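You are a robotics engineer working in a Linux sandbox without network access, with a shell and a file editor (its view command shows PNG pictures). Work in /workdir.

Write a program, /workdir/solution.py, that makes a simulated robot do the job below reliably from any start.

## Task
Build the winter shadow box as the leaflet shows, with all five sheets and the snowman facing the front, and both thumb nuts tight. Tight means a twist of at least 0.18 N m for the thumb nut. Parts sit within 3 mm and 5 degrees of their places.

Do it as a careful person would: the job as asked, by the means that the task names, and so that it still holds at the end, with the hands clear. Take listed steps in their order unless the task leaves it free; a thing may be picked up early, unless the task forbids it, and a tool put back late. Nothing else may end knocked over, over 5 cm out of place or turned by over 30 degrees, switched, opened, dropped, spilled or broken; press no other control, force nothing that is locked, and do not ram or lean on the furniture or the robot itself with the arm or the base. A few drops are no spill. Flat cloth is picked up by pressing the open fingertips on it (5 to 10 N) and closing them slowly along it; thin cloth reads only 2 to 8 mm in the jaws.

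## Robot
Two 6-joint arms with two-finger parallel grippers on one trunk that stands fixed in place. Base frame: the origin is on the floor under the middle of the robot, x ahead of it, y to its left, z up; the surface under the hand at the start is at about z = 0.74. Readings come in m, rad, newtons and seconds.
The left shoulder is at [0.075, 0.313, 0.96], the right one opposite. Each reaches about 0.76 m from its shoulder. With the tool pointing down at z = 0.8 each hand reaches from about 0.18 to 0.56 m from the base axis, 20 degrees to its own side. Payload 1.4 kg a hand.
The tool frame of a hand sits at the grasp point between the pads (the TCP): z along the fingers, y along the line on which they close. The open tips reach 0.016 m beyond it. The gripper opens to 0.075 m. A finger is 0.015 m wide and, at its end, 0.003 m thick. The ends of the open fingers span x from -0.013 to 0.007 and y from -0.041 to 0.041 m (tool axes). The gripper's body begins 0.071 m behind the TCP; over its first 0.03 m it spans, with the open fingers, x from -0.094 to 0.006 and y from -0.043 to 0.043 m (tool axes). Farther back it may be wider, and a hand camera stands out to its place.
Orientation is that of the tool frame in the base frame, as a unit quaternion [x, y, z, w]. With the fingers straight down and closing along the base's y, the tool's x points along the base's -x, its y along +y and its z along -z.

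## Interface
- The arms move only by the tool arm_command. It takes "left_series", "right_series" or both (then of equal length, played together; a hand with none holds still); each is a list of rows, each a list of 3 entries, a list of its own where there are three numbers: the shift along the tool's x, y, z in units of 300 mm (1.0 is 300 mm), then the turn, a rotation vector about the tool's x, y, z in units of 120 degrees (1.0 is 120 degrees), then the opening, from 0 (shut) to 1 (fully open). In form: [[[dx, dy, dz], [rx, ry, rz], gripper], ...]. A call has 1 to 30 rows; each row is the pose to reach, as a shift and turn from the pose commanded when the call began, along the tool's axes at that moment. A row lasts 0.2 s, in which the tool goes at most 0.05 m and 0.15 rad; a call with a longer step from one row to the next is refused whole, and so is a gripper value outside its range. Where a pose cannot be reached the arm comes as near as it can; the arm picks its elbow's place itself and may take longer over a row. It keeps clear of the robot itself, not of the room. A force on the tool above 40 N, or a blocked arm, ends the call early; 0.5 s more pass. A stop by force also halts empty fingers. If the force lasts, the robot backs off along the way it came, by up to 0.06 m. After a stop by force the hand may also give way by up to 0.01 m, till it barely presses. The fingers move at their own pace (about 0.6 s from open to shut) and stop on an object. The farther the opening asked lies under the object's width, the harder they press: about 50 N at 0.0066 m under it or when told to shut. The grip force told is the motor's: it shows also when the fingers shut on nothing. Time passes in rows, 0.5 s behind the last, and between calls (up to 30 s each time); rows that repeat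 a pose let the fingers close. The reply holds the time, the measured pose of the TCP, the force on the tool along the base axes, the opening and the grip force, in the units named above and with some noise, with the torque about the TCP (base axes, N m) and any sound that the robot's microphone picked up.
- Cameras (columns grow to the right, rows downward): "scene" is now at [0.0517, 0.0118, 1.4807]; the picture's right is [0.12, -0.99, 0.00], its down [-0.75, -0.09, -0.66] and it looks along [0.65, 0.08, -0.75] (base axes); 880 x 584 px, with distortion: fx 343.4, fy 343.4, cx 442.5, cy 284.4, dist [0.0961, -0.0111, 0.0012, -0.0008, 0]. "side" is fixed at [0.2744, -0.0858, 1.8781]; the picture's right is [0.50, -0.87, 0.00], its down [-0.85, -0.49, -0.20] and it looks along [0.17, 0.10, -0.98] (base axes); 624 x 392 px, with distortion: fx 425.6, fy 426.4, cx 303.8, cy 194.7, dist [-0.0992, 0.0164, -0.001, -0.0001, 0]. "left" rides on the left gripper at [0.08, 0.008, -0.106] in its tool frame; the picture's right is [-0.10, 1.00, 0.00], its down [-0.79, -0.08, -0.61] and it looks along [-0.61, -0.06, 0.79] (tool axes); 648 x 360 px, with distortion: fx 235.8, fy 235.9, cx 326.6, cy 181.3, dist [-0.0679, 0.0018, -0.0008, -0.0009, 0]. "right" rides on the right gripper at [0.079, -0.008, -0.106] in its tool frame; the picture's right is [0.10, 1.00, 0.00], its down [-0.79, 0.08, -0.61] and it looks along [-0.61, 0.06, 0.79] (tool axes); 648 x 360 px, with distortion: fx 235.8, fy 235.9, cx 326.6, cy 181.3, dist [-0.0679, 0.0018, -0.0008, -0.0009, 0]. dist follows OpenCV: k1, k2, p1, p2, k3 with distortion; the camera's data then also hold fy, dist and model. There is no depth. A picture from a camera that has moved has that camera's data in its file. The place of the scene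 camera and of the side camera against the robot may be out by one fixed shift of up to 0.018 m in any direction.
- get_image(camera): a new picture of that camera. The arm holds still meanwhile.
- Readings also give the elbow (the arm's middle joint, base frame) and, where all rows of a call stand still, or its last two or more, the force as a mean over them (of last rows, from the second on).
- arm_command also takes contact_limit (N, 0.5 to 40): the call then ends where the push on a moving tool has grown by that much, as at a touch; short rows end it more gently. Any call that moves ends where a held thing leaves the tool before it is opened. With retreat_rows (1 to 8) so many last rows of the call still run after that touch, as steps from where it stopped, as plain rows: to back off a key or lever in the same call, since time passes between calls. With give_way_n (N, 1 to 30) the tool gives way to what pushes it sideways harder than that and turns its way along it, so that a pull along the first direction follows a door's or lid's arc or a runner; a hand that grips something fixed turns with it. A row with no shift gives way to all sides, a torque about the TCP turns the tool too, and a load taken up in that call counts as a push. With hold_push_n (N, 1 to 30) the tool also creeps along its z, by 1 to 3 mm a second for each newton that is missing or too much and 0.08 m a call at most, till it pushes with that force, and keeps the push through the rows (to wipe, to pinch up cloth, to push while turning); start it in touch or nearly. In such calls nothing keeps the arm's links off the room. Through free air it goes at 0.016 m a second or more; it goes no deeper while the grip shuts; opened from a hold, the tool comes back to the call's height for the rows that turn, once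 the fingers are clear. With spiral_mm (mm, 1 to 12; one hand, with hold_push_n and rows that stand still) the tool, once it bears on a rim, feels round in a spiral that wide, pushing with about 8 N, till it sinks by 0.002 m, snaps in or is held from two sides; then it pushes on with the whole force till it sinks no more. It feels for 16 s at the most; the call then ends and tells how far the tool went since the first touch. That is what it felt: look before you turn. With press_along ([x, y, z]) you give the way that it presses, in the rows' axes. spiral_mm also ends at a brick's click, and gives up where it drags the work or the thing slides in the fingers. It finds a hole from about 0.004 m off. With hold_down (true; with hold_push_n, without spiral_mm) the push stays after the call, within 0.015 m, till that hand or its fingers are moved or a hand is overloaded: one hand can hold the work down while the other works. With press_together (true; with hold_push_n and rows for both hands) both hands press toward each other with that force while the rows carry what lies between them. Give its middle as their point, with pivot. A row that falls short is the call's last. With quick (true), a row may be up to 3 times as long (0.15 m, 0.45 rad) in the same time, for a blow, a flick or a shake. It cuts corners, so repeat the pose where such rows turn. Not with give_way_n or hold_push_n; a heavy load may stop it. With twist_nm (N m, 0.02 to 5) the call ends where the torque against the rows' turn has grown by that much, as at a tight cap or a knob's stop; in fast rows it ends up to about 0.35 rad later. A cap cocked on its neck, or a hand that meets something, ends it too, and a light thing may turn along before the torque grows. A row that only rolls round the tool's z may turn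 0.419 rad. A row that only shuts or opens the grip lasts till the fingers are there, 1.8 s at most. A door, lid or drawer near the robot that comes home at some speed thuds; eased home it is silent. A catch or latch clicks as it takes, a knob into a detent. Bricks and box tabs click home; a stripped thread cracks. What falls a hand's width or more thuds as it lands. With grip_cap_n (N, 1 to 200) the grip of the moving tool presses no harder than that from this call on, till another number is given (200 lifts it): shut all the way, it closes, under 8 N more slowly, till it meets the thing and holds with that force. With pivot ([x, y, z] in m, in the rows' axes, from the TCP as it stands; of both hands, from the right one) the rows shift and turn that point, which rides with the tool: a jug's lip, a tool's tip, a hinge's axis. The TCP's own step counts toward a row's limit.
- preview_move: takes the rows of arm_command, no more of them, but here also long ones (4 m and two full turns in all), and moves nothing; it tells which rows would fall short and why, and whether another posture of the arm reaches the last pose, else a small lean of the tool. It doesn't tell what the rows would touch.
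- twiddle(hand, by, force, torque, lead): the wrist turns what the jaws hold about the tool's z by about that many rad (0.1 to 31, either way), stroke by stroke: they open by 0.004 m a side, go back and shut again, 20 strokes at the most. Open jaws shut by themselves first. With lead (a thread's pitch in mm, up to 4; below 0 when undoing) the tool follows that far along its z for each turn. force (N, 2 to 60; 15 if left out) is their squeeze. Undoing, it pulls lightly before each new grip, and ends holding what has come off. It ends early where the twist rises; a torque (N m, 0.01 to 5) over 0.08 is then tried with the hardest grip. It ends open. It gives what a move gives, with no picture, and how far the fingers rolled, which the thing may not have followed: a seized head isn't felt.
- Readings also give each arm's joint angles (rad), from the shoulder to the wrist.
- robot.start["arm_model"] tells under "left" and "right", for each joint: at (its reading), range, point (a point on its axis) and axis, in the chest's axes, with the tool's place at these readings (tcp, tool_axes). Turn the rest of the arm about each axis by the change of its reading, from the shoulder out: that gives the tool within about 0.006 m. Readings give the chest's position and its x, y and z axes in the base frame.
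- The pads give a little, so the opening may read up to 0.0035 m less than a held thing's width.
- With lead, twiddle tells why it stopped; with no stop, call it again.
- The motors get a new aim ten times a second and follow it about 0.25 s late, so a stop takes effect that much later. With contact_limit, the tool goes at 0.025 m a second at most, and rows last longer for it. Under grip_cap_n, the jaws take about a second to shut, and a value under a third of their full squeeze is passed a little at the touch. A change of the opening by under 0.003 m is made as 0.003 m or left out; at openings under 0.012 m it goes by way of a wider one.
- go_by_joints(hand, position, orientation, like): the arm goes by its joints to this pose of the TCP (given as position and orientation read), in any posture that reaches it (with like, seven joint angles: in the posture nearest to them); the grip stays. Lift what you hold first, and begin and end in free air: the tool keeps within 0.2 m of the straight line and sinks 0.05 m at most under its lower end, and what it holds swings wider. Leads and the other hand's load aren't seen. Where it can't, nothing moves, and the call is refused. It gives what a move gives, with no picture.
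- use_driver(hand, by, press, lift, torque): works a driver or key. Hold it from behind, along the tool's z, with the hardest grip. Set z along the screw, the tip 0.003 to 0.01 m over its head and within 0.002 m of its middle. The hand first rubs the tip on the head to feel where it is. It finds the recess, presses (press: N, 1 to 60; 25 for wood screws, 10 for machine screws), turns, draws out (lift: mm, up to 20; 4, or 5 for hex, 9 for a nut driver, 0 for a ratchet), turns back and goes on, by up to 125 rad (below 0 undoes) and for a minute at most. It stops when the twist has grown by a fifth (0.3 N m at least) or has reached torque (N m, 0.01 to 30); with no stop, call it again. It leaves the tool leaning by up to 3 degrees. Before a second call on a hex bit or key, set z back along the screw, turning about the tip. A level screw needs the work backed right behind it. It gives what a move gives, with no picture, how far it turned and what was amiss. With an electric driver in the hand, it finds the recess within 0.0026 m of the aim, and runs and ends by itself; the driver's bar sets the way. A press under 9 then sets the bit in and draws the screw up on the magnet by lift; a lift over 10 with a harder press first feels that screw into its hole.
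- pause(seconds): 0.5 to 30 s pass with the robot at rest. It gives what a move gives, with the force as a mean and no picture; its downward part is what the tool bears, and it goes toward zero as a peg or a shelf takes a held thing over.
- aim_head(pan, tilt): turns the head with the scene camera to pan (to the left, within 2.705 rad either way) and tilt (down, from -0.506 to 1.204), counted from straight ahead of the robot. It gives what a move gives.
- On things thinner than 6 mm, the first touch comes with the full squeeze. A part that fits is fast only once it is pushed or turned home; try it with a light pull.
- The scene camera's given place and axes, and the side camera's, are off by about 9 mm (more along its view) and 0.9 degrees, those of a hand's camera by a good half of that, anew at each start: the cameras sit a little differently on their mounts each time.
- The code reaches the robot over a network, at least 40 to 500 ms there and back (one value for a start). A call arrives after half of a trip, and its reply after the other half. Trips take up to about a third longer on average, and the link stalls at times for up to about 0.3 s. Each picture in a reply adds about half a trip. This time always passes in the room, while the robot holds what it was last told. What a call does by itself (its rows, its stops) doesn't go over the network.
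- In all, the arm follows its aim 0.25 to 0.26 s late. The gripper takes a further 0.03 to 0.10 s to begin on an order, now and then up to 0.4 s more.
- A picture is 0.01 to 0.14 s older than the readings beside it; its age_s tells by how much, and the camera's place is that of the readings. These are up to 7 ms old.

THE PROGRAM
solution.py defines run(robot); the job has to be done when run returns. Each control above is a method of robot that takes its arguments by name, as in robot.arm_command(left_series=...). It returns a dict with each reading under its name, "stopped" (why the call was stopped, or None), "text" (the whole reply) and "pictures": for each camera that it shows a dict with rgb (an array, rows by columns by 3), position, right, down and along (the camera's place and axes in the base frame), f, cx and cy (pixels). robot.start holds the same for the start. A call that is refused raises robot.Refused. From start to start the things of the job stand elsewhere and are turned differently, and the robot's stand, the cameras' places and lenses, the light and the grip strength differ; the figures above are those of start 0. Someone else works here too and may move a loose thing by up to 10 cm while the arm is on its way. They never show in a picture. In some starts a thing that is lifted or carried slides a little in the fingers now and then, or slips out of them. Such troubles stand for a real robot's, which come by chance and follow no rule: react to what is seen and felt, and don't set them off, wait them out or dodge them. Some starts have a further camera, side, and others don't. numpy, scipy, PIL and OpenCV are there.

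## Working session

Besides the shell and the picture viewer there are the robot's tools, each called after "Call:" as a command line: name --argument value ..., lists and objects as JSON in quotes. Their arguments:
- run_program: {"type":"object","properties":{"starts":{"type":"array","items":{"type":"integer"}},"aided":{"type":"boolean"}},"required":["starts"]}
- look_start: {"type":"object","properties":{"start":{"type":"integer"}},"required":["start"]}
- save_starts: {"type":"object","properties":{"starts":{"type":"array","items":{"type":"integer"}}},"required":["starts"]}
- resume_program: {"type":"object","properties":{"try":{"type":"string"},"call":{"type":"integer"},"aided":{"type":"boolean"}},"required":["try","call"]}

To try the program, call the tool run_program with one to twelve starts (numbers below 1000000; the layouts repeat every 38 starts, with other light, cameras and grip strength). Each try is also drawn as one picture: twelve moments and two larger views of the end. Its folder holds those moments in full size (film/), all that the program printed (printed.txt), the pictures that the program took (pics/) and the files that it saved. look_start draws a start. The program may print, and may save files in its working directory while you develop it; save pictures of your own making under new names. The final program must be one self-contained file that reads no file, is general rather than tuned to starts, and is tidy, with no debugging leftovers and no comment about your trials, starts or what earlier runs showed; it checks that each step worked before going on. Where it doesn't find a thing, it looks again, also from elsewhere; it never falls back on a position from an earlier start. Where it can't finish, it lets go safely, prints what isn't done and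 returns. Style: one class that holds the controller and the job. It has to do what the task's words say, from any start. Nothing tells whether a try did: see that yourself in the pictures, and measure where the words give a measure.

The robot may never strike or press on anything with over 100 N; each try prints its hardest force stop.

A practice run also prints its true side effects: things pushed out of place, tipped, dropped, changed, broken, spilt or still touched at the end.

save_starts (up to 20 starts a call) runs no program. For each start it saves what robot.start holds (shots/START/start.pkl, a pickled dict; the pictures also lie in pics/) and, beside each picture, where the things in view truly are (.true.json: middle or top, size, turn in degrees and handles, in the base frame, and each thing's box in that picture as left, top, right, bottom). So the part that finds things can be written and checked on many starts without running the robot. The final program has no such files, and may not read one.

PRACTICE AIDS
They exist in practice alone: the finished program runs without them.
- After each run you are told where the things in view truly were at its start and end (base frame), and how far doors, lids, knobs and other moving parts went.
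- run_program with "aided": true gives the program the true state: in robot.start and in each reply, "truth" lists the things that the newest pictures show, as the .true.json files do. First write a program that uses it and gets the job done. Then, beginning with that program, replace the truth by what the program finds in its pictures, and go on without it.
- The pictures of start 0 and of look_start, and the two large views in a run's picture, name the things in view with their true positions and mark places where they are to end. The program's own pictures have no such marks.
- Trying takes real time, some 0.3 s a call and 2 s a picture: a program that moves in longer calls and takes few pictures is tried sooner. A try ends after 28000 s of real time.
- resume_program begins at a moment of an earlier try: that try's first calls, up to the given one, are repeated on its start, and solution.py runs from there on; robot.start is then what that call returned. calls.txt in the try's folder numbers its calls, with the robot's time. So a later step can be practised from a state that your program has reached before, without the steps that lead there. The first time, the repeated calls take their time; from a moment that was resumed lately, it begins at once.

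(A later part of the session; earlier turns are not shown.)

Call:
resume_program --try "011_start0" --call 32 --aided true

```text
start 0: the program ran to its end; ended at 100 s after 30 calls; force stops 0; side effects: none; picture: runs/013_start0/film.png
truly, at the start (base frame, m): night sky sheet middle [0.532, 0.273, 0.799], turned -90.0 degrees; village sheet middle [0.667, 0.273, 0.799], turned -90.0 degrees; fir wood sheet middle [0.487, 0.273, 0.799], turned -90.0 degrees; snowdrift sheet middle [0.622, 0.273, 0.799], turned -90.0 degrees; front arch sheet middle [0.577, 0.273, 0.799], turned -90.0 degrees; shadow box roof middle [0.635, -0.19, 0.764], turned -90.0 degrees; wooden snowman figure middle [0.534, -0.317, 0.778], turned -35.0 degrees; wooden fir figure middle [0.481, -0.225, 0.779], turned 16.0 degrees; thumb nut middle [0.517, -0.089, 0.755], turned -142.0 degrees; thumb nut middle [0.473, -0.147, 0.755], turned -92.0 degrees
truly, at the end (base frame, m): night sky sheet middle [0.358, 0.275, 0.799], turned -90.0 degrees; village sheet middle [0.493, 0.274, 0.799], turned -90.0 degrees; fir wood sheet middle [0.313, 0.275, 0.799], turned -90.0 degrees; snowdrift sheet middle [0.448, 0.274, 0.799], turned -90.0 degrees; front arch sheet middle [0.403, 0.274, 0.799], turned -90.0 degrees; shadow box roof middle [0.465, -0.188, 0.764], turned -90.0 degrees; wooden snowman figure middle [0.364, -0.315, 0.778], turned -34.0 degrees; wooden fir figure middle [0.31, -0.224, 0.779], turned 16.0 degrees; thumb nut middle [0.358, -0.137, 0.755], turned -142.0 degrees; thumb nut middle [0.301, -0.146, 0.755], turned -92.0 degrees; shadow box frame middle [0.387, 0.039, 0.815], turned -90.0 degrees; shadow box board middle [0.402, 0.04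, 0.751], turned -90.0 degrees
   [35 pic0 left] DBG sight left 0.0 0.44 396 [ -1.7   2.3   2.2  -1.  -13.9  -1.3]
DBG sight left 0.15 0.79 396 [ 2.3  2.3  2.1 -1.9 -6.3 -4.8]
   [39 pic1 right] DBG sight right 0.0 0.8 339 [ 0.7 -1.5  1.   1.9 -4.4  0.3]
DBG walls [0.0224, 0.0224]
DBG stop None ["left hand out of reach, approached as far as the arm can: row 4 (row 4: the arm would meet the robot's body; short by 0.003 m and 0.0 rad)"]
Traceback (most recent call last):
  File "solution.py", line 1559, in run
    try: body(b)
         ~~~~^^^
  File "solution.py", line 1565, in body
    b.draw_board_near(); b.mark('pulled')
    ~~~~~~~~~~~~~~~~~^^
  File "solution.py", line 1484, in draw_board_near
    self.park(hand)
    ~~~~~~~~~^^^^^^
  File "solution.py", line 1261, in park
    self.travel(hand, self.home(hand))
    ~~~~~~~~~~~^^^^^^^^^^^^^^^^^^^^^^^
  File "solution.py", line 1249, in travel
    raise Trouble(f"the {hand} hand finds no free way to {goal[:3, 3].round(3)}")
<run_path>.Trouble: the left hand finds no free way to [0.2 0.4 1. ]


=== end call 62 clock 99.8 cpu 4
```

```bash
cd /workdir && cat runs/013_start0/printed.txt | head -c 3000
```

```text
   [35 pic0 left] DBG sight left 0.0 0.44 396 [ -1.7   2.3   2.2  -1.  -13.9  -1.3]
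DBG sight left 0.15 0.79 396 [ 2.3  2.3  2.1 -1.9 -6.3 -4.8]
   [39 pic1 right] DBG sight right 0.0 0.8 339 [ 0.7 -1.5  1.   1.9 -4.4  0.3]
DBG walls [0.0224, 0.0224]
DBG stop None ["left hand out of reach, approached as far as the arm can: row 4 (row 4: the arm would meet the robot's body; short by 0.003 m and 0.0 rad)"]
Traceback (most recent call last):
  File "solution.py", line 1559, in run
    try: body(b)
         ~~~~^^^
  File "solution.py", line 1565, in body
    b.draw_board_near(); b.mark('pulled')
    ~~~~~~~~~~~~~~~~~^^
  File "solution.py", line 1484, in draw_board_near
    self.park(hand)
    ~~~~~~~~~^^^^^^
  File "solution.py", line 1261, in park
    self.travel(hand, self.home(hand))
    ~~~~~~~~~~~^^^^^^^^^^^^^^^^^^^^^^^
  File "solution.py", line 1249, in travel
    raise Trouble(f"the {hand} hand finds no free way to {goal[:3, 3].round(3)}")
<run_path>.Trouble: the left hand finds no free way to [0.2 0.4 1. ]


=== end call 62 clock 99.8 cpu 4
```

```bash
cd /workdir && cat > t22.py <<'E'
from lib import *
b=from_state('013_start0',62); h='left'; S=b.surroundings(h); q=b.joints(h)
print([(i,round(b.clearance(h,q,.042,[s]),3)) for i,s in enumerate(S) if b.clearance(h,q,.042,[s])<.03],len(S))
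for T in [shifted(b.tool(h),dz=z) for z in(.04,.09,.15)]: print([round(b.clearance(h,p,.042,S),3) for p in np.linspace(q,b.solve(h,T),8)],length(q,b.solve(h,T)))
T=b.tool(h)@pose((0,0,-.05)); print([round(b.clearance(h,p,.042,S),3) for p in np.linspace(q,b.solve(h,T),8)],length(q,b.solve(h,T)))
print([round(b.clearance(h,p,.042,S),3) for p in np.linspace(b.solve(h,shifted(b.tool(h),dz=.15)),b.solve(h,b.home(h)),12)])
E
python3 t22.py
```

```text
[(1, 0.007), (2, 0.016), (29, 0.008)] 36
[0.007, 0.006, 0.006, 0.006, 0.006, 0.006, 0.006, 0.007] 0.08247011731561654
[0.007, 0.004, 0.003, 0.002, 0.007, 0.011, 0.012, 0.02] 0.17054574597741057
[0.007, 0.001, -0.002, 0.01, 0.021, 0.03, 0.03, 0.03] 0.26257909324735024
[0.007, 0.003, -0.002, -0.006, -0.011, -0.016, -0.021, -0.026] 0.12282558457275551
[0.03, 0.03, 0.03, 0.03, 0.03, 0.03, 0.03, 0.03, 0.03, 0.03, 0.03, 0.03]
```

```bash
cd /workdir && python3 - <<'E'
s=open('src/h_plan.py').read()
a=s.index("    def route("); b=s.index("    def home(")
s=s[:a]+'''    def leg(self, hand, a, b, straight, shares):
        """Joint angles at some shares of the way from a to b, going by the joints or on a straight line."""
        if not straight:
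            return [a + (b - a) * share for share in shares]
        A, B = forward(hand, a), forward(hand, b)
        shift, spin = B[:3, 3] - A[:3, 3], logm(A[:3, :3].T @ B[:3, :3])
        return [inverse(hand, pose(A[:3, 3] + share * shift, A[:3, :3] @ rotv(share * spin))) for share in shares]

    def route(self, hand, goal, margin):
        """The legs of a way to a tool pose that keeps a margin wherever its ends allow it."""
        solids, load, opening = self.surroundings(hand), self.load(hand), self.opening(hand)
        first, last = self.joints(hand), self.solve(hand, goal)
        ends = [(q, self.clearance(hand, q, opening, solids, load)) for q in (first, last)]

        def free(a, b, straight=False):
            for q in self.leg(hand, a, b, straight, np.linspace(0, 1, 2 + int(length(a, b) / 0.012))):
                needed = min(gap - 0.002 + (0.0 if straight else 0.15 * length(q, end)) for end, gap in ends)
                if self.clearance(hand, q, opening, solids, load) < min(margin, needed):
                    return False
            return True

        def exits(q):
            T = self.tool(hand, q)
            poses = [shifted(T, dz=up) @ pose((0, 0, -back)) for up, back in
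                     ((0.04, 0), (0, 0.05), (0.04, 0.04), (0.08, 0), (0.06, 0.1), (0.14, 0), (0.13, 0.08))]
            ways = [self.solve(hand, T) for T in poses if self.reserve(hand, T) > 0]
            return [q] + [way for way in ways if free(q, way, True)]

        if free(first, last):
            return [(first, last, False)]
        outs, ins = exits(first), exits(last)
        for a, b in sorted(itertools.product(outs, ins), key=lambda pair: length(first, *pair, last)):
            if free(a, b):
                return [(first, a, True), (a, b, False), (b, last, True)]
        vias = [(first + last) / 2 + self.random.normal([0, -0.35, -0.1, 0, 0, 0], 0.3) for _ in range(40)]
        for via in sorted(vias, key=lambda via: length(first, via, last)) + [self.solve(hand, self.home(hand))]:
            if slack(via) > 0.1 and self.clearance(hand, via, opening, solids, load) > margin:
                a, b = (next((q for q in side[::-1][:4] if free(q, via)), None) for side in (outs, ins))
                if a is not None and b is not None:
                    return [(first, a, True), (a, via, False), (via, b, False), (b, last, True)]
        return None

    def travel(self, hand, goal):
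        """Moves a hand through free air to a pose."""
        for _ in range(3):
            legs = self.route(hand, goal, 0.018) or self.route(hand, goal, 0.007)
            if not legs:
                break
            pace, path = 0.03 if self.held(hand) else 0.05, [legs[0][0]]
            for a, b, straight in (leg for leg in legs if length(*leg[:2]) > 0):
                count = 2 + int(max(length(a, b) * (1.6 if straight else 1.0), np.abs(b - a).max() / 2) / pace)
                path += self.leg(hand, a, b, straight, eased(count))
            if self.drive({hand: path[1:] + path[-1:]}):
                return
        raise Trouble(f"the {hand} hand finds no free way to {goal[:3, 3].round(3)}")

'''+s[b:]
open('src/h_plan.py','w').write(s)
s=open('src/a_head.py').read()
s=s[:s.index("def eased")]+'''def eased(count):
    """Shares of a way, up to all of it, that start and end gently."""
    t = np.arange(1, count + 1) / count
    return t - 0.7 * np.sin(2 * math.pi * t) / (2 * math.pi)
'''
open('src/a_head.py','w').write(s)
E
cat > b2.py <<'E'
def body(b):
    import re
    h='left'; S=b.arms[h].sent
    for pitch in (42,0):
      for y in(0.0,.12,.3,.42):
        out=[]
        for z in(.79,.84,.9,.96,1.02):
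            Ts=[pose((.36,y,1.0),aim(0,pitch*DEG))]+[pose((.37-.01*k,y,z),aim(0,pitch*DEG)) for k in range(29)]
            rows=[[list(untwist(inv(S)@T)[:3]/.3),list(untwist(inv(S)@T)[3:]/(120*DEG)),.5] for T in Ts]
            t=b.robot.preview_move(left_series=rows)['text']
            m=re.search(r"\(row (\d+): ([^;]*);",t); m0=re.search(r"short: rows? (\d+)",t)
            out.append(f'{z}:{.37-.01*(int(m0.group(1))-2):.2f} {m.group(2)[-10:]}' if m else t[:30])
        print(pitch,y,out)
    print(t)
E
python3 mk.py b2.py 011_start0 32
```

```text
(no output)
```

Call:
resume_program --try "011_start0" --call 32

```text
start 0: the program ran to its end; ended at 62 s after 40 calls; force stops 0; side effects: none; picture: runs/014_start0/film.png
truly, at the start (base frame, m): night sky sheet middle [0.532, 0.273, 0.799], turned -90.0 degrees; village sheet middle [0.667, 0.273, 0.799], turned -90.0 degrees; fir wood sheet middle [0.487, 0.273, 0.799], turned -90.0 degrees; snowdrift sheet middle [0.622, 0.273, 0.799], turned -90.0 degrees; front arch sheet middle [0.577, 0.273, 0.799], turned -90.0 degrees; shadow box roof middle [0.635, -0.19, 0.764], turned -90.0 degrees; wooden snowman figure middle [0.534, -0.317, 0.778], turned -35.0 degrees; wooden fir figure middle [0.481, -0.225, 0.779], turned 16.0 degrees; thumb nut middle [0.517, -0.089, 0.755], turned -142.0 degrees; thumb nut middle [0.473, -0.147, 0.755], turned -92.0 degrees
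truly, at the end (base frame, m): night sky sheet middle [0.532, 0.273, 0.799], turned -90.0 degrees; village sheet middle [0.667, 0.273, 0.799], turned -90.0 degrees; fir wood sheet middle [0.487, 0.273, 0.799], turned -90.0 degrees; snowdrift sheet middle [0.622, 0.273, 0.799], turned -90.0 degrees; front arch sheet middle [0.577, 0.273, 0.799], turned -90.0 degrees; shadow box roof middle [0.635, -0.19, 0.764], turned -90.0 degrees; wooden snowman figure middle [0.534, -0.317, 0.778], turned -35.0 degrees; wooden fir figure middle [0.481, -0.225, 0.779], turned 16.0 degrees; thumb nut middle [0.517, -0.089, 0.755], turned -142.0 degrees; thumb nut middle [0.473, -0.147, 0.755], turned -92.0 degrees
42 0.0 ["0.79:0.31 bot's body", "0.84:0.29 bot's body", "0.9:0.13 bot's body", "0.96:0.13 bot's body", "1.02:0.13 bot's body"]
42 0.12 ["0.79:0.31 bot's body", "0.84:0.29 bot's body", 'every row is in reach', 'every row is in reach', '1.02:0.12  shoulder)']
42 0.3 ["0.79:0.31 bot's body", "0.84:0.29 bot's body", "0.9:0.28 bot's body", "0.96:0.27 bot's body", '1.02:0.09  shoulder)']
42 0.42 ["0.79:0.31 bot's body", "0.84:0.29 bot's body", "0.9:0.13 bot's body", '0.96:0.10  shoulder)', '1.02:0.14  shoulder)']
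0 0.0 ['0.79:0.38  shoulder)', '0.84:0.38  shoulder)', '0.9:0.38  shoulder)', '0.96:0.38  shoulder)', '1.02:0.38  shoulder)']
0 0.12 ["0.79:0.16 bot's body", "0.84:0.16 bot's body", 'every row is in reach', 'every row is in reach', '1.02:0.37  shoulder)']
0 0.3 ["0.79:0.20 bot's body", "0.84:0.22 bot's body", "0.9:0.20 bot's body", "0.96:0.14 bot's body", '1.02:0.19  shoulder)']
0 0.42 ["0.79:0.16 bot's body", "0.84:0.16 bot's body", "0.9:0.10 bot's body", 'every row is in reach', '1.02:0.37  shoulder)']
left hand would fall short: row 2, 25, 26, 27, 28, 29, 30 (row 2: joint 4 at its end (1 is at the shoulder); short by 0.007 m and 0.0 rad; no clear posture reaches the last pose from here; it does with the tool turned by [0.262, 0.0, 0.0] rad about the base axes)

=== end call 72 clock 58.9 cpu 1
```

```bash
cd /workdir && python3 - <<'E'
s=open('src/h_plan.py').read()
s=s.replace("""        return self.solids(*skipped) + studs + [
            solid((-1, -1, 0), (2, 1, self.table), scale=1), solid((-1, -0.36, 0), (0.15, 0.36, 0.92), scale=1),
""","""        return self.solids(*skipped) + studs + BODY + [
            solid((-1, -1, 0), (2, 1, self.table), scale=1),
""")
open('src/h_plan.py','w').write(s)
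s=open('src/b_model.py').read()
s=s.replace("BOARD_OUTLINE, BOARD_SOLIDS = board_model()\n","""BOARD_OUTLINE, BOARD_SOLIDS = board_model()
BODY = [solid((-200, -500, 0), (160, 500, 840)), solid((-200, -500, 0), (140, 500, 885)),
        solid((-50, 230, 0), (130, 370, 990)), solid((-50, -230, 0), (130, -370, 990))]
""")
open('src/b_model.py','w').write(s)
s=open('src/j_job.py').read()
s=s.replace("""            self.straight(hand, shifted(self.tool(hand), dx=-0.035, dz=0.03))
""","""            self.straight(hand, shifted(self.tool(hand), dx=-0.01, dz=0.11))
""")
open('src/j_job.py','w').write(s)
E
python3 mk.py b1.py 011_start0 32
```

```text
(no output)
```

Call:
resume_program --try "011_start0" --call 32 --aided true

```text
start 0: the program ran to its end; ended at 225 s after 93 calls; force stops 0; side effects: none; picture: runs/015_start0/film.png
truly, at the start (base frame, m): night sky sheet middle [0.532, 0.273, 0.799], turned -90.0 degrees; village sheet middle [0.667, 0.273, 0.799], turned -90.0 degrees; fir wood sheet middle [0.487, 0.273, 0.799], turned -90.0 degrees; snowdrift sheet middle [0.622, 0.273, 0.799], turned -90.0 degrees; front arch sheet middle [0.577, 0.273, 0.799], turned -90.0 degrees; shadow box roof middle [0.635, -0.19, 0.764], turned -90.0 degrees; wooden snowman figure middle [0.534, -0.317, 0.778], turned -35.0 degrees; wooden fir figure middle [0.481, -0.225, 0.779], turned 16.0 degrees; thumb nut middle [0.517, -0.089, 0.755], turned -142.0 degrees; thumb nut middle [0.473, -0.147, 0.755], turned -92.0 degrees
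truly, at the end (base frame, m): night sky sheet middle [0.447, 0.038, 0.811], turned -90.0 degrees; village sheet middle [0.427, 0.039, 0.811], turned -90.0 degrees; fir wood sheet middle [0.314, 0.275, 0.799], turned -90.0 degrees; snowdrift sheet middle [0.449, 0.274, 0.799], turned -90.0 degrees; front arch sheet middle [0.404, 0.274, 0.799], turned -90.0 degrees; shadow box roof middle [0.464, -0.188, 0.764], turned -90.0 degrees; wooden snowman figure middle [0.363, -0.315, 0.778], turned -34.0 degrees; wooden fir figure middle [0.309, -0.224, 0.779], turned 16.0 degrees; thumb nut middle [0.344, -0.087, 0.755], turned -142.0 degrees; thumb nut middle [0.301, -0.145, 0.755], turned -92.0 degrees; shadow box frame middle [0.387, 0.039, 0.815], turned -90.0 degrees; shadow box board middle [0.402, 0.039, 0.751], turned -90.0 degrees
59, 0.82, False), (0.46, 0.54, True), (0.42, 0.48, True)]
DBG find fir scene [(0.65, 0.78, False), (0.51, 0.45, False)]
DBG find first nut scene [(0.85, 0.95, False)]
DBG find second nut scene [(0.86, 0.98, False)]

=== pulled call 75 clock 139.3 cpu 8
DBG plan night sky 0.36802069693824235 left 0.022 0.018
   [78 pic7 left] DBG sight left 0.0 0.7 218 [-2.5 -0.9 -1.6  5.6 -3.  -6.1]
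DBG sight left 0.15 0.73 220 [ -3.8  -1.8  -3.    9.3  11.6 -11.2]
DBG refit night sky 0.91 68 [ 0.2 -0.5  0.3] TRUE [ 4.7 -5.8 -0.3] yaw -90.0 vs 1 tilt 0 vs 1
   [80 pic8 left] DBG refit night sky 0.76 68 [-0.1 -0.2  0.2] TRUE [ 4.7 -5.6 -0.5] yaw -90.0 vs 1 tilt 0 vs 1
DBG at grasp [ 1.6  0.6  0.2  7.2  0.9 -9.6]
DBG gripped 0.0034 [ 1.7  0.2  1.2  7.9 -0.2 -9.6]
   [86 pic9 left]    [87 pic10 scene] DBG sight scene 0.07 0.86 753 [ 1.5  9.5 15.4 -0.8 -1.1  8. ]
DBG held night sky 0.86 125 [ 1.6 -0.1 -2.7 -0.  15.3 -1.2] TRUE [ 1.  -7.4 -1.7] yaw -90.0 vs 1 tilt 1 vs 1
DBG sight left 0.0 0.92 319 [ 1.  -2.2  0.4 -2.7 -2.9  1.5]
   [94 pic11 left] DBG over slot [ -1.4   1.1 105.6   4.7   6.8  -0.1] TRUE [ 0.3 -7.4 -1.6] yaw -90.0 vs 1 tilt 0 vs 0
DBG in slot [-1.   1.1 79.2  6.9  6.9 -2.6]
DBG seated [-0.8  0.2  0.5  4.   4.1  1.8]
   [100 pic12 left] DBG end night sky TRUE [ 0.2 -7.5  0. ] yaw -90.0 vs 1 tilt 0 vs 0

=== night sky call 100 clock 184.8 cpu 10
DBG plan village 1.215745679742561 left 0.022 0.018
   [103 pic13 left] DBG sight left 0.0 0.72 142 [ 0.1  2.8 -2.1  9.6 -2.1 -3.4]
DBG sight left 0.15 0.73 146 [ -0.1   1.7   0.2 -20.6   6.5  -7.9]
DBG refit village 0.93 68 [ 0.8  0.8 -0.5] TRUE [ 4.5 -9.1  0.5] yaw -90.0 vs 1 tilt 0 vs 0
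   [108 pic14 left] DBG refit village 0.91 70 [ 0.8 -0.4  0.4] TRUE [ 4.  -8.7  0.2] yaw -90.0 vs 1 tilt 0 vs 0
DBG at grasp [ 0.2  0.7 -1.6 -0.8  1.5 -5. ]
DBG gripped 0.0034 [ 0.7  0.3  0.5  2.3  1.8 -5.9]
   [114 pic15 left]    [115 pic16 scene] DBG sight scene 0.07 0.88 648 [-0.6 10.  17.1  1.4  8.6  2.5]
DBG held village 0.82 91 [-0.  -0.1 -2.4  7.4  6.1 -4. ] TRUE [ 1.9 -6.8 -2.2] yaw -89.0 vs 1 tilt 1 vs 1
DBG sight left 0.0 0.89 352 [-1.1 -0.4 -0.9  3.1  0.9  0.7]
   [119 pic17 left] DBG over slot [  0.2   0.5 106.7   3.    1.9  -2.6] TRUE [ 1.4 -6.1 -2.7] yaw -90.0 vs 0 tilt 0 vs 0
DBG in slot [-0.7  0.4 82.1  3.5  5.4 -2.4]
DBG seated [-1.2 -0.1  1.5  4.2  7.6 -1.9]
   [125 pic18 left] DBG end village TRUE [ 0.6 -6.7  0. ] yaw -90.0 vs 0 tilt 0 vs 0

=== village call 125 clock 225.2 cpu 12

=== end call 125 clock 225.2 cpu 12
```

```bash
cd /workdir && python3 - <<'E'
s=open('src/c_vision.py').read()
s=s.replace('''def fit_box(view, box, solids, span=0.0):
    """Fits the box in a view, first searching for it as far as span if that is given."""
    outline = box_outline(apply(inv(box), view.pose[:3, 3]))
''','''def fit_box(view, box, solids, span=0.0):
    """Fits the frame in a view; a search, as far round as span, goes by the board as well."""
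    outline = box_outline(apply(inv(box), view.pose[:3, 3]))
    if span:
        outline = np.vstack([outline, BOARD_OUTLINE])
''')
open('src/c_vision.py','w').write(s)
s=open('src/b_model.py').read()
s=s.replace("np.vstack([FRAME_OUTLINE, BOARD_OUTLINE, *studs])","np.vstack([FRAME_OUTLINE, *studs])")
a=s.index("FACE = {"); b=s.index("FIGURES, NUTS")
s=s[:a]+'''NOSE = np.array([(r, 0, 38) for r in (10.5, 11.5, 12.5, 13.5)]) * MM
COALS = np.array([(8.5, -3.6, 41), (8.5, 3.6, 41), (12.6, 0, 23)]) * MM
'''+s[b:]
# expose hiding test
s=s.replace('''    def outline(eye):
        bearing, out''','''    def hidden(points, eye):
        way = (eye - points)[:, None]
        along = (levels - points[:, 2:]) / (way[..., 2] + 1e-9)
        passing = np.linalg.norm(points[:, None, :2] + along[..., None] * way[..., :2], axis=-1)
        return ((along > 0) & (passing < radii - 0.35 * MM)).any(1)

    def outline(eye):
        bearing, out''')
a=s.index("        way = (eye - rows[:, :3])"); b=s.index("    radius, height = rim.max(0)")
s=s[:a]+"        return rows[~hidden(rows[:, :3], eye)]\n\n"+s[b:]
s=s.replace("outline=outline, own=[], radius","outline=outline, hidden=hidden, own=[], radius")
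open('src/b_model.py','w').write(s)

s=open('src/f_look.py').read()
s=s.replace("for span in (0.0, 0.15) if view.camera in SIDE and not search else (0.15 if view.camera in SIDE else 0.07,):","for span in (0.07,) if view.camera not in SIDE else (0.15,) if search else (0.0, 0.03):")
s=s.replace("            if fit.count < 70:","            if fit.count < 120:").replace("fit.match > 0.72","fit.match > 0.74")
open('src/f_look.py','w').write(s)

s=open('src/g_find.py').read()
s+='''
    def read_face(self, view):
        """Turns the snowman's noted pose to where its nose points. Tells how far that is from facing the camera."""
        T, maps, turns = self.where("snowman"), colour_maps(view), np.arange(360) * DEG
        eye = apply(inv(T), view.pose[:3, 3])
        blur = 0.003 * view.focus[0] / np.linalg.norm(eye)
        darkness = -view.soft.sum(2) / np.median(view.soft.sum(2))
        merits = []
        for dots, image in ((NOSE, maps["orange"]), (COALS, darkness)):
            points = np.vstack([dots @ rz(turn).T for turn in turns])
            shown = ~SNOWMAN.hidden(points * [1.05, 1.05, 1], eye) & in_sight(view, apply(T, points))
            ridges = cv2.GaussianBlur(image, (0, 0), 0.7) - cv2.GaussianBlur(image, (0, 0), blur)
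            values = cv2.remap(ridges, project(view, apply(T, points)).astype(np.float32)[None], None, cv2.INTER_LINEAR)
            merits.append((values[0] * shown).reshape(360, -1).mean(1))
        best = merits[0].argmax()
        print("DBG face", merits[0].max().round(2), best, merits[1].argmax(), merits[1].max().round(2))
        if merits[0][best] < 0.12:
            return math.inf
        around = np.arange(best - 25, best + 26)
        merit = (merits[0] + 2 * np.maximum(merits[1], 0))[around % 360]
        turn = np.average(around, weights=np.maximum(merit - 0.6 * merit.max(), 0)) * DEG
        self.put("snowman", T @ pose(R=rz(turn)), self.things["snowman"].hand)
        self.face_known = True
        print("DBG face turn", round(wrap(turn)/DEG,1), self.dbg_error("snowman"))
        return abs(wrap(math.atan2(eye[1], eye[0]) - turn))

    def inspect(self, name, yaw=None, elevation=55 * DEG):
        """Looks at a thing from close by with the nearer hand. Tells whether it was where it should be."""
        point = apply(self.where(name), (0, 0, PARTS[name].waist))
        hand = "left" if point[1] > 0.1 else "right"
        self.park(OTHER[hand])
        self.grip(hand, JAW)
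        if yaw is None:
            yaw = math.atan2(point[1] - SIDE[hand] * SHOULDER[1], point[0])
        view = self.look_at(hand, point, yaw, elevation, 0.17, (name,))
        self.sight_box(view)
        found = self.refit(name, view)
        if found and name == "snowman":
            self.read_face(view)
        return found

    def examine(self, name):
        """Makes sure of a loose thing's pose, and of where the snowman faces."""
        for yaw in (None, 70 * DEG, -70 * DEG, 30 * DEG, -30 * DEG):
            if not self.inspect(name, yaw):
                self.find(name)
            elif name != "snowman" or self.face_known or lies(self.where(name)):
                return
        raise Trouble(f"the {name} cannot be made out")
'''
open('src/g_find.py','w').write(s)

s=open('src/i_handle.py').read()
s=s.replace('''            if gap:
                self.sight_box(view)
            view.pose = self.tool(hand) @ self.eye(hand)
''','')
s=s.replace('''                    yield cost + 3 * lean + 0.1 * abs(self.solve(hand, T @ grasp)[5]), T, T @ grasp''','''                    askew = abs(wrap(heading(T) - math.pi)) if part is SNOWMAN and self.face_known else 0.0
                    yield cost + 3 * lean + 0.1 * abs(self.solve(hand, T @ grasp)[5]) + 0.5 * askew, T, T @ grasp''')
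s=s.replace("goal=goal, release=release, rise=rise)","goal=inv(self.box) @ goal, release=release, rise=rise)")
a=s.index("    @staticmethod\n    def level")
s=s[:a]+'''    @staticmethod
    def level(T, planned):
        """T with the planned tilt: turned from the plan about the upright alone."""
        turn = heading(T, 1) - heading(planned, 1)
        return pose(apply(T, PINCH), rz(turn) @ planned[:3, :3]) @ pose(-PINCH)

    def fetch(self, name, make_plan):
        """Takes a thing in hand by a plan that is made anew whenever the thing turns out to be elsewhere."""
        for _ in range(6):
            plan = make_plan()
            if plan is None:
                raise Trouble(f"no hand can carry the {name} from where it is")
            print("DBG plan", name, round(plan.cost,2), plan.hand, round(plan.opening,3), plan.goal[:3,3]*1000, dbg_angles(self.where(name) @ plan.grasp), dbg_angles(plan.goal @ plan.grasp))
            try:
                self.take(name, plan)
                return plan
            except Moved as moved:
                if moved.args:
                    self.find(name)
                    self.examine(name)
        raise Trouble(f"the {name} cannot be gripped")

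    def tool_over(self, name, plan, height):
        """The tool pose that holds a thing at some height over its goal."""
        part, grip, goal = PARTS[name], self.things[name].pose, self.box @ plan.goal
        if not part.own and not (name == "snowman" and plan.final):
            goal = closest_twin(part, goal, goal @ plan.grasp @ grip)
        return shifted(goal, dz=height) @ inv(grip)

    def hover(self, name, plan, height):
        """Carries a held thing to a small height over its goal, and looks how it sits in the hand."""
        hand = plan.hand
        self.travel(hand, self.tool_over(name, plan, plan.rise))
        view = self.snap(hand)
        self.refit_held(name, view, *([self.overview()] if name in SLOTS else []))
        if name == "snowman" and plan.final:
            self.read_face(view)
        self.sight_box(view)
        self.straight(hand, self.tool_over(name, plan, height), 0.005)
        self.settle(hand, self.tool_over(name, plan, height), self.things[name].pose[:3, 3])
        print("DBG hover", untwist(inv(self.box @ plan.goal) @ self.where(name))*1000)

    def lower(self, name, plan, height, force, step=0.004):
        """Lowers a held thing to some height over its goal. Tells how far above that it has stopped."""
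        self.straight(plan.hand, self.tool_over(name, plan, height), step, force=[0, 0, -force])
        print("DBG lowered", untwist(inv(self.box @ plan.goal) @ self.where(name))*1000)
        return self.where(name)[2, 3] - (self.box @ plan.goal)[2, 3] - height

    def let_go(self, hand, opening, back=0.045):
        name, here = self.held(hand), self.tool(hand)
        self.straight(hand, here)
        if name:
            self.put(name, self.where(name))
        self.grip(hand, opening)
        self.straight(hand, self.backed(here, back), 0.008)

    def free_spots(self, name):
        """Places on the board with room round them, each with a cost."""
        solids = [piece for other in self.things.keys() - {name}
                  for piece in moved_solids(self.where(other), PARTS[other].solids)]
        solids += moved_solids(self.box, FRAME_SOLIDS[1:])
        places = [(x, y) for x in (-88, -55, -20, 15) for y in (128, *range(-135, -340, -33))] + [(-96, 0)]
        spots = []
        for x, y in places:
            T = self.box @ pose((x * MM, y * MM, BOARD_TOP))
            gap = distance(apply(T, [(0, 0, 0.005), (0, 0, 0.02)]), 0.0, solids)
            if gap > 0.036 and (name in NUTS or y):
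                spots.append((20 * max(0.0, 0.07 - gap) + np.linalg.norm(T[:2, 3] - self.where(name)[:2, 3]), T))
        return sorted(spots, key=lambda spot: spot[0])

    def plan_aside(self, name, good=lambda T: True):
        """A plan that stands a thing on a free spot that is good; failing that, one that lays it down handier."""
        at, part, spots = self.where(name), PARTS[name], self.free_spots(name)
        plans = (self.plan(name, at, [(cost, T, True)]) for cost, T in spots if good(T))
        best = min(itertools.islice(filter(None, plans), 3), key=lambda plan: plan.cost, default=None)
        if best or not lies(at):
            return best
        for (_, spot), turn in itertools.product(spots, (150, 180, 120, 210, 240)):
            T = shifted(spot, dz=part.lying[1]) @ pose(R=rz(turn * DEG - heading(at, 2)) @ at[:3, :3])
            T = T @ pose((0, 0, -part.height / 2))
            if distance(solid_points(moved_solids(T, part.solids)), 0.0, self.solids(name)[1:]) > 0.015:
                plan = self.plan(name, at, [(0.0, T, False)])
                if plan and self.plan(name, T, [(0.0, spot, True)], first_fit=True):
                    return plan
        return None

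    def set_aside(self, name, plan):
        """Puts a held thing down at its plan's goal, and looks how it has come to rest."""
        self.hover(name, plan, 0.008)
        self.lower(name, plan, 0.0, 1.0)
        self.let_go(plan.hand, plan.release)
        if not lies(plan.goal):
            self.put(name, self.box @ pose((*plan.goal[:2, 3], BOARD_TOP), rz(heading(plan.goal))))
        self.examine(name)

    def bring(self, name, seats, rise):
        """Takes a thing in a grip that serves for one of its seats, first putting it aside as often as that needs.

        The seats are poses against the box.
        """
        def to_seat(at, first_fit=False):
            goals = [(0.0, self.box @ seat, name != "snowman" and not PARTS[name].own) for seat in seats]
            return self.plan(name, at, goals, rise=rise, first_fit=first_fit)

        def make_plan():
            plan = None if lies(self.where(name)) else to_seat(self.where(name))
            if plan:
                plan.final = True
            return plan or self.plan_aside(name, lambda T: to_seat(T @ pose(R=rz(math.pi)), True))

        for _ in range(5):
            plan = self.fetch(name, make_plan)
            if plan.final:
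                return plan
            self.set_aside(name, plan)
        raise Trouble(f"the {name} cannot be brought into a grip that serves")
'''
s=s.replace("expected @ plan.grasp, part)","expected @ plan.grasp)").replace("release=release, rise=rise)","release=release, rise=rise, final=False)")
open('src/i_handle.py','w').write(s)

s=open('src/j_job.py').read()
a=s.index("    def fit_sheet")
s=s[:a]+'''    def wall_grips(self):
        return {hand: self.box @ pose((WALL_FRONT + 0.014, s * WALL_MIDDLE, 0.05), aim(0, 42 * DEG)) @ pose(-PINCH)
                for hand, s in SIDE.items()}

    def hinders_pull(self, name):
        """Whether a loose thing would be swept along, might topple off the board, or is in the hands' way."""
        T, part = self.where(name), PARTS[name]
        solids, x, y = moved_solids(T, part.solids), *apply(inv(self.box), T[:3, 3])[:2]
        if lies(T) or x < BOARD_LOW[0] + 0.011 or y < BOARD_LOW[1] + 0.011:
            movers = moved_solids(self.box, BOARD_SOLIDS[:1]) + moved_solids(self.where("roof"), ROOF.solids)
            points = solid_points(solids)
            if any(distance(points + [way, 0, 0], 0.0, movers) < 0.015
                   for way in np.linspace(0, self.box[0, 3] - WORK_X, 12)):
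                return True
        return any(self.clearance(hand, self.solve(hand, shifted(grip, dx=dx, dz=dz)), 0.042, solids) < 0.008
                   for hand, grip in self.wall_grips().items() for dx, dz in ((0, 0), (-0.035, 0.015)))

    def clear_the_way(self):
        for _ in range(8):
            name = next((name for name in FIGURES + NUTS if self.hinders_pull(name)), None)
            if name is None:
                return
            self.examine(name)
            self.set_aside(name, self.fetch(name, lambda: self.plan_aside(name)))
        raise Trouble("the way for the board cannot be cleared")

    def fit_figure(self, name):
        seat = pose(np.r_[RINGS[name], FLOOR_TOP], rz(math.pi))
        self.examine(name)
        plan = self.bring(name, [seat], 0.03)
        self.hover(name, plan, 0.009)
        self.lower(name, plan, 0.0, 2.0)
        self.let_go(plan.hand, plan.release)
        self.inspect(name, 0.0, 45 * DEG)
        print("DBG end", name, untwist(inv(self.box @ seat) @ self.where(name))*1000)

    def fit_sheet(self, name):
        seat = pose((SLOTS[name], 0, FLOOR_TOP))
        plan = self.bring(name, [seat], 0.118)
        self.straight(plan.hand, shifted(self.tool(plan.hand), dz=0.1))
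        self.hover(name, plan, 0.107)
        self.lower(name, plan, 0.085, 1.5)
        self.lower(name, plan, 0.0, 3.0, 0.008)
        self.let_go(plan.hand, 0.012)
        self.put(name, self.box @ seat)

    def fit_roof(self):
        seats = [pose((STUDS[0, 0], 0, WALL_TOP), rz(turn)) for turn in (0, math.pi)]
        plan = self.bring("roof", seats, 0.04)
        self.hover("roof", plan, 0.023)
        self.lower("roof", plan, 0.0, 3.0)
        self.let_go(plan.hand, plan.release)
        self.inspect("roof")
'''
s=s.replace("""        starts = {hand: self.box @ pose((WALL_FRONT + 0.014, s * WALL_MIDDLE, 0.05), aim(0, 42 * DEG)) @ pose(-PINCH)
                  for hand, s in SIDE.items()}
        for hand, T in starts.items():""","""        for hand in SIDE:
            self.park(hand)
        for hand, T in self.wall_grips().items():""")
open('src/j_job.py','w').write(s)
s=open('dev.py').read()
s=s.replace("class Counted:","def dbg_angles(T): return 'yaw %.0f pitch %.0f' % (wrap(heading(T, 1) - math.pi / 2) / DEG, math.atan2(-T[2, 0], -T[2, 2]) / DEG)\nclass Counted:")
s=s.replace("""        return f"TRUE {(t['centre'] - c) * 1000} yaw {t['yaw']} vs {heading(T) / DEG:.0f}""","""        for f in self.robot.truth:
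            if 'box frame' in f['name']: self.gauge = np.r_[np.array(f['centre'][:2]) - self.box[:2, 3], 0]
        return f"TRUE {(t['centre'] - c - getattr(self, 'gauge', 0)) * 1000} yaw {wrap((t['yaw'] - 90) * DEG) / DEG:.0f} vs {heading(T) / DEG:.0f}""")
s=s.replace("print(f'   [{self.robot.n} pic{len(Dev.views)} {camera}]', end=' ')","print(f'[{self.robot.n} p{len(Dev.views)}]', end=' ')")
open('dev.py','w').write(s)
E
cat > t23.py <<'E'
from t18 import *
import sys
load_class(open('/workdir/dev.py').read().split('def run(')[0])
def world(i):
    b=ShadowBoxBuilder(SimpleNamespace(start=start(i))); B=box_of(i); b.state[48:]=*B[:2,3],0; b.back=B[0,3]+.154; T=alltruth(i); b.face_known=True
    for n,r in zip(SLOTS,(1,4,0,3,2)): b.put(n,B@pose((RAILS_X[r],RAILS_Y,BOARD_TOP)))
    for n,t in [('snowman',T['wooden snowman figure']),('fir',T['wooden fir figure']),('roof',T['shadow box roof'])]+list(zip(NUTS,T['nuts'].values())):
        R=rz((t['yaw']-90)*DEG)
        if t['tilt']>45:
            rel=np.array(t['centre'])-B[:3,3]; R=rz(math.pi if rel[0]<-.15 else -math.pi/2)@ry(t['tilt']*DEG)
        b.put(n,pose(np.array(t['centre'])-R[:,2]*t['size'][2]/2,R))
    return b
def show(n,p,b): return f" {n[:3]}:{p.hand[0]}{p.cost:.1f}"+('' if p.final else ('L' if lies(p.goal) else 'a'))
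def sim(i):
    b=world(i); out=[f'{i}:']
    def fetch(name,mk):
        p=mk()
        if p is None: raise Trouble('no plan '+name)
        out.append(show(name,p,b)); return p
    def aside(name,p):
        g=p.goal if lies(p.goal) else pose((*p.goal[:2,3],BOARD_TOP),rz(heading(p.goal))); b.put(name,b.box@g)
    b.fetch=fetch; b.set_aside=aside; b.examine=lambda n:None; t0=time.time()
    try:
        b.clear_the_way(); out.append(' |'); shift=WORK_X-b.box[0,3]
        for h,T in b.wall_grips().items():
            r=min(b.reserve(h,shifted(T,dx=dx,dz=dz)) for dx,dz in((0,0),(shift,0),(shift-.01,.11)))
            if r<0.03: out.append(f' pull {h} {r:.2f}')
        still={n:b.where(n) for n in FIGURES if b.where(n)[1,3]-b.box[1,3]<-.36}
        b.state[48]=WORK_X
        for n,T in still.items(): b.put(n,T)
        steps=[(n,[pose(np.r_[RINGS[n],FLOOR_TOP],rz(math.pi))],.03) for n in FIGURES]+[(n,[pose((x,0,FLOOR_TOP))],.118) for n,x in SLOTS.items()]+[('roof',[pose((.02,0,WALL_TOP),rz(a)) for a in(0,math.pi)],.04)]+[(n,[pose(np.r_[s,.131])],.035) for n,s in zip(NUTS,STUDS)]
        for n,seats,rise in steps:
            p=b.bring(n,seats,rise); b.put(n,b.box@p.goal)
    except Trouble as e: out.append(' !!'+str(e))
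    print(''.join(out),f'{time.time()-t0:.0f}s',flush=True)
if __name__=='__main__':
    for i in eval(sys.argv[1]): sim(i)
E
export OMP_NUM_THREADS=1 OPENBLAS_NUM_THREADS=1; (timeout 550 python3 t23.py "range(0,38,2)" > /tmp/a.txt 2>&1 & timeout 550 python3 t23.py "range(1,38,2)" > /tmp/b.txt 2>&1; wait); cat /tmp/a.txt /tmp/b.txt
```

```text
Traceback (most recent call last):
  File "/workdir/t23.py", line 37, in <module>
    for i in eval(sys.argv[1]): sim(i)
                                ~~~^^^
  File "/workdir/t23.py", line 15, in sim
    b=world(i); out=[f'{i}:']
  File "/workdir/t23.py", line 5, in world
    b=ShadowBoxBuilder(SimpleNamespace(start=start(i))); B=box_of(i); b.state[48:]=*B[:2,3],0; b.back=B[0,3]+.154; T=alltruth(i); b.face_known=True
      ^^^^^^^^^^^^^^^^
NameError: name 'ShadowBoxBuilder' is not defined
Traceback (most recent call last):
  File "/workdir/t23.py", line 37, in <module>
    for i in eval(sys.argv[1]): sim(i)
                                ~~~^^^
  File "/workdir/t23.py", line 15, in sim
    b=world(i); out=[f'{i}:']
  File "/workdir/t23.py", line 5, in world
    b=ShadowBoxBuilder(SimpleNamespace(start=start(i))); B=box_of(i); b.state[48:]=*B[:2,3],0; b.back=B[0,3]+.154; T=alltruth(i); b.face_known=True
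      ^^^^^^^^^^^^^^^^
NameError: name 'ShadowBoxBuilder' is not defined
```

```bash
cd /workdir && ls -la src && wc -l src/* && cat t23.py && cat lib.py && cat mk.py
```

```text
total 112
drwxr-xr-x 2 agent agent  4096 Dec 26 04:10 .
drwxr-xr-x 9 agent agent  4096 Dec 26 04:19 ..
-rw-r--r-- 1 agent agent  8287 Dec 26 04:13 a_head.py
-rw-r--r-- 1 agent agent 11487 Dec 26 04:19 b_model.py
-rw-r--r-- 1 agent agent  9119 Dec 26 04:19 c_vision.py
-rw-r--r-- 1 agent agent  2913 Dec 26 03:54 d_colour.py
-rw-r--r-- 1 agent agent 11400 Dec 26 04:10 e_control.py
-rw-r--r-- 1 agent agent  3321 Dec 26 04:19 f_look.py
-rw-r--r-- 1 agent agent 13100 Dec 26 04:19 g_find.py
-rw-r--r-- 1 agent agent  7944 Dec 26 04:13 h_plan.py
-rw-r--r-- 1 agent agent 12994 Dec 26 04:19 i_handle.py
-rw-r--r-- 1 agent agent  6628 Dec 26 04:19 j_job.py
  226 src/a_head.py
  215 src/b_model.py
  179 src/c_vision.py
   54 src/d_colour.py
  230 src/e_control.py
   70 src/f_look.py
  236 src/g_find.py
  137 src/h_plan.py
  232 src/i_handle.py
  132 src/j_job.py
 1711 total
from t18 import *
import sys
load_class(open('/workdir/dev.py').read().split('def run(')[0])
def world(i):
    b=ShadowBoxBuilder(SimpleNamespace(start=start(i))); B=box_of(i); b.state[48:]=*B[:2,3],0; b.back=B[0,3]+.154; T=alltruth(i); b.face_known=True
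    for n,r in zip(SLOTS,(1,4,0,3,2)): b.put(n,B@pose((RAILS_X[r],RAILS_Y,BOARD_TOP)))
    for n,t in [('snowman',T['wooden snowman figure']),('fir',T['wooden fir figure']),('roof',T['shadow box roof'])]+list(zip(NUTS,T['nuts'].values())):
        R=rz((t['yaw']-90)*DEG)
        if t['tilt']>45:
            rel=np.array(t['centre'])-B[:3,3]; R=rz(math.pi if rel[0]<-.15 else -math.pi/2)@ry(t['tilt']*DEG)
        b.put(n,pose(np.array(t['centre'])-R[:,2]*t['size'][2]/2,R))
    return b
def show(n,p,b): return f" {n[:3]}:{p.hand[0]}{p.cost:.1f}"+('' if p.final else ('L' if lies(p.goal) else 'a'))
def sim(i):
    b=world(i); out=[f'{i}:']
    def fetch(name,mk):
        p=mk()
        if p is None: raise Trouble('no plan '+name)
        out.append(show(name,p,b)); return p
    def aside(name,p):
        g=p.goal if lies(p.goal) else pose((*p.goal[:2,3],BOARD_TOP),rz(heading(p.goal))); b.put(name,b.box@g)
    b.fetch=fetch; b.set_aside=aside; b.examine=lambda n:None; t0=time.time()
    try:
        b.clear_the_way(); out.append(' |'); shift=WORK_X-b.box[0,3]
        for h,T in b.wall_grips().items():
            r=min(b.reserve(h,shifted(T,dx=dx,dz=dz)) for dx,dz in((0,0),(shift,0),(shift-.01,.11)))
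            if r<0.03: out.append(f' pull {h} {r:.2f}')
        still={n:b.where(n) for n in FIGURES if b.where(n)[1,3]-b.box[1,3]<-.36}
        b.state[48]=WORK_X
        for n,T in still.items(): b.put(n,T)
        steps=[(n,[pose(np.r_[RINGS[n],FLOOR_TOP],rz(math.pi))],.03) for n in FIGURES]+[(n,[pose((x,0,FLOOR_TOP))],.118) for n,x in SLOTS.items()]+[('roof',[pose((.02,0,WALL_TOP),rz(a)) for a in(0,math.pi)],.04)]+[(n,[pose(np.r_[s,.131])],.035) for n,s in zip(NUTS,STUDS)]
        for n,seats,rise in steps:
            p=b.bring(n,seats,rise); b.put(n,b.box@p.goal)
    except Trouble as e: out.append(' !!'+str(e))
    print(''.join(out),f'{time.time()-t0:.0f}s',flush=True)
if __name__=='__main__':
    for i in eval(sys.argv[1]): sim(i)
import glob
for _f in sorted(glob.glob('/workdir/src/[a-d]_*.py')): exec(compile(open(_f).read(),_f,'exec'))
import pickle,time
from common import grid,save,start,truth
np.set_printoptions(precision=2,suppress=True,linewidth=200)
def tcp_of(rd,h): return pose(rd[h+'_position'],Rotation.from_quat(rd[h+'_orientation']).as_matrix())
def draw(v,pts,s=3,col=(255,0,0),im=None):
    if im is None: im=cv2.resize(v.rgb,None,fx=s,fy=s,interpolation=cv2.INTER_CUBIC)
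    for u in project(v,pts): cv2.circle(im,tuple(((u+.5)*s-.5).round().astype(int).tolist()),1,col,-1)
    return im
def load_class(extra=''):
    src=''.join(open(f).read() for f in sorted(glob.glob('/workdir/src/[e-x]_*.py')))+extra
    open('/tmp/cls.py','w').write(src); exec(compile(src,'/tmp/cls.py','exec'),globals()); return ShadowBoxBuilder
def replay(run,fy,extra='',verbose=False):
    st,rec,log=pickle.load(open(f'runs/{run}/rec.pkl','rb')); cur=[None]
    b=load_class(extra)(SimpleNamespace(start=st,get_image=lambda camera:cur[0])); b.state[48:50]=.513,fy
    return b,cur,rec
def from_state(run,call):
    cls=load_class(open('/workdir/dev.py').read().split('def run(')[0]); b=Dev.__new__(Dev); np.set_printoptions(precision=3)
    vars(b).update(pickle.load(open(f'runs/{run}/state_{call}.pkl','rb'))); b.robot=SimpleNamespace(truth=[],n=0); return b
def from_pic(run,k,_c={}):
    if run not in _c: _c[run]=pickle.load(open(f'runs/{run}/rec.pkl','rb'))[0]
    cam,png,d,tr,st=_c[run][k]
    cls=load_class(open('/workdir/dev.py').read().split('def run(')[0]); b=Dev.__new__(Dev); vars(b).update(pickle.loads(st)); b.robot=SimpleNamespace(truth=tr,n=0)
    v=SimpleNamespace(**d); v.rgb=cv2.imdecode(png,1); v.soft=cv2.GaussianBlur(np.sqrt(v.rgb.astype(np.float32)+12),(0,0),.6); v.covered=np.zeros(v.rgb.shape[:2],np.uint8); b.mark_robot(v)
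    return b,v
import sys,glob,re,base64,zlib
src=''.join(open(f).read() for f in sorted(glob.glob('/workdir/src/[a-y]_*.py')))
if sys.argv[1]=='final':
    src=''.join(l for l in src.splitlines(True) if 'DBG' not in l)+open('/workdir/src/z_run.py').read()
else:
    st,call=None,0
    if len(sys.argv)>2:
        call=int(sys.argv[3]); st=base64.b64encode(zlib.compress(open(f'/workdir/runs/{sys.argv[2]}/state_{call}.pkl','rb').read())).decode()
    src+=open('/workdir/dev.py').read()+f'STATE={st!r}\nCALL={call}\n'+open(sys.argv[1]).read()
compile(src,'solution.py','exec'); open('/workdir/solution.py','w').write(src)
```

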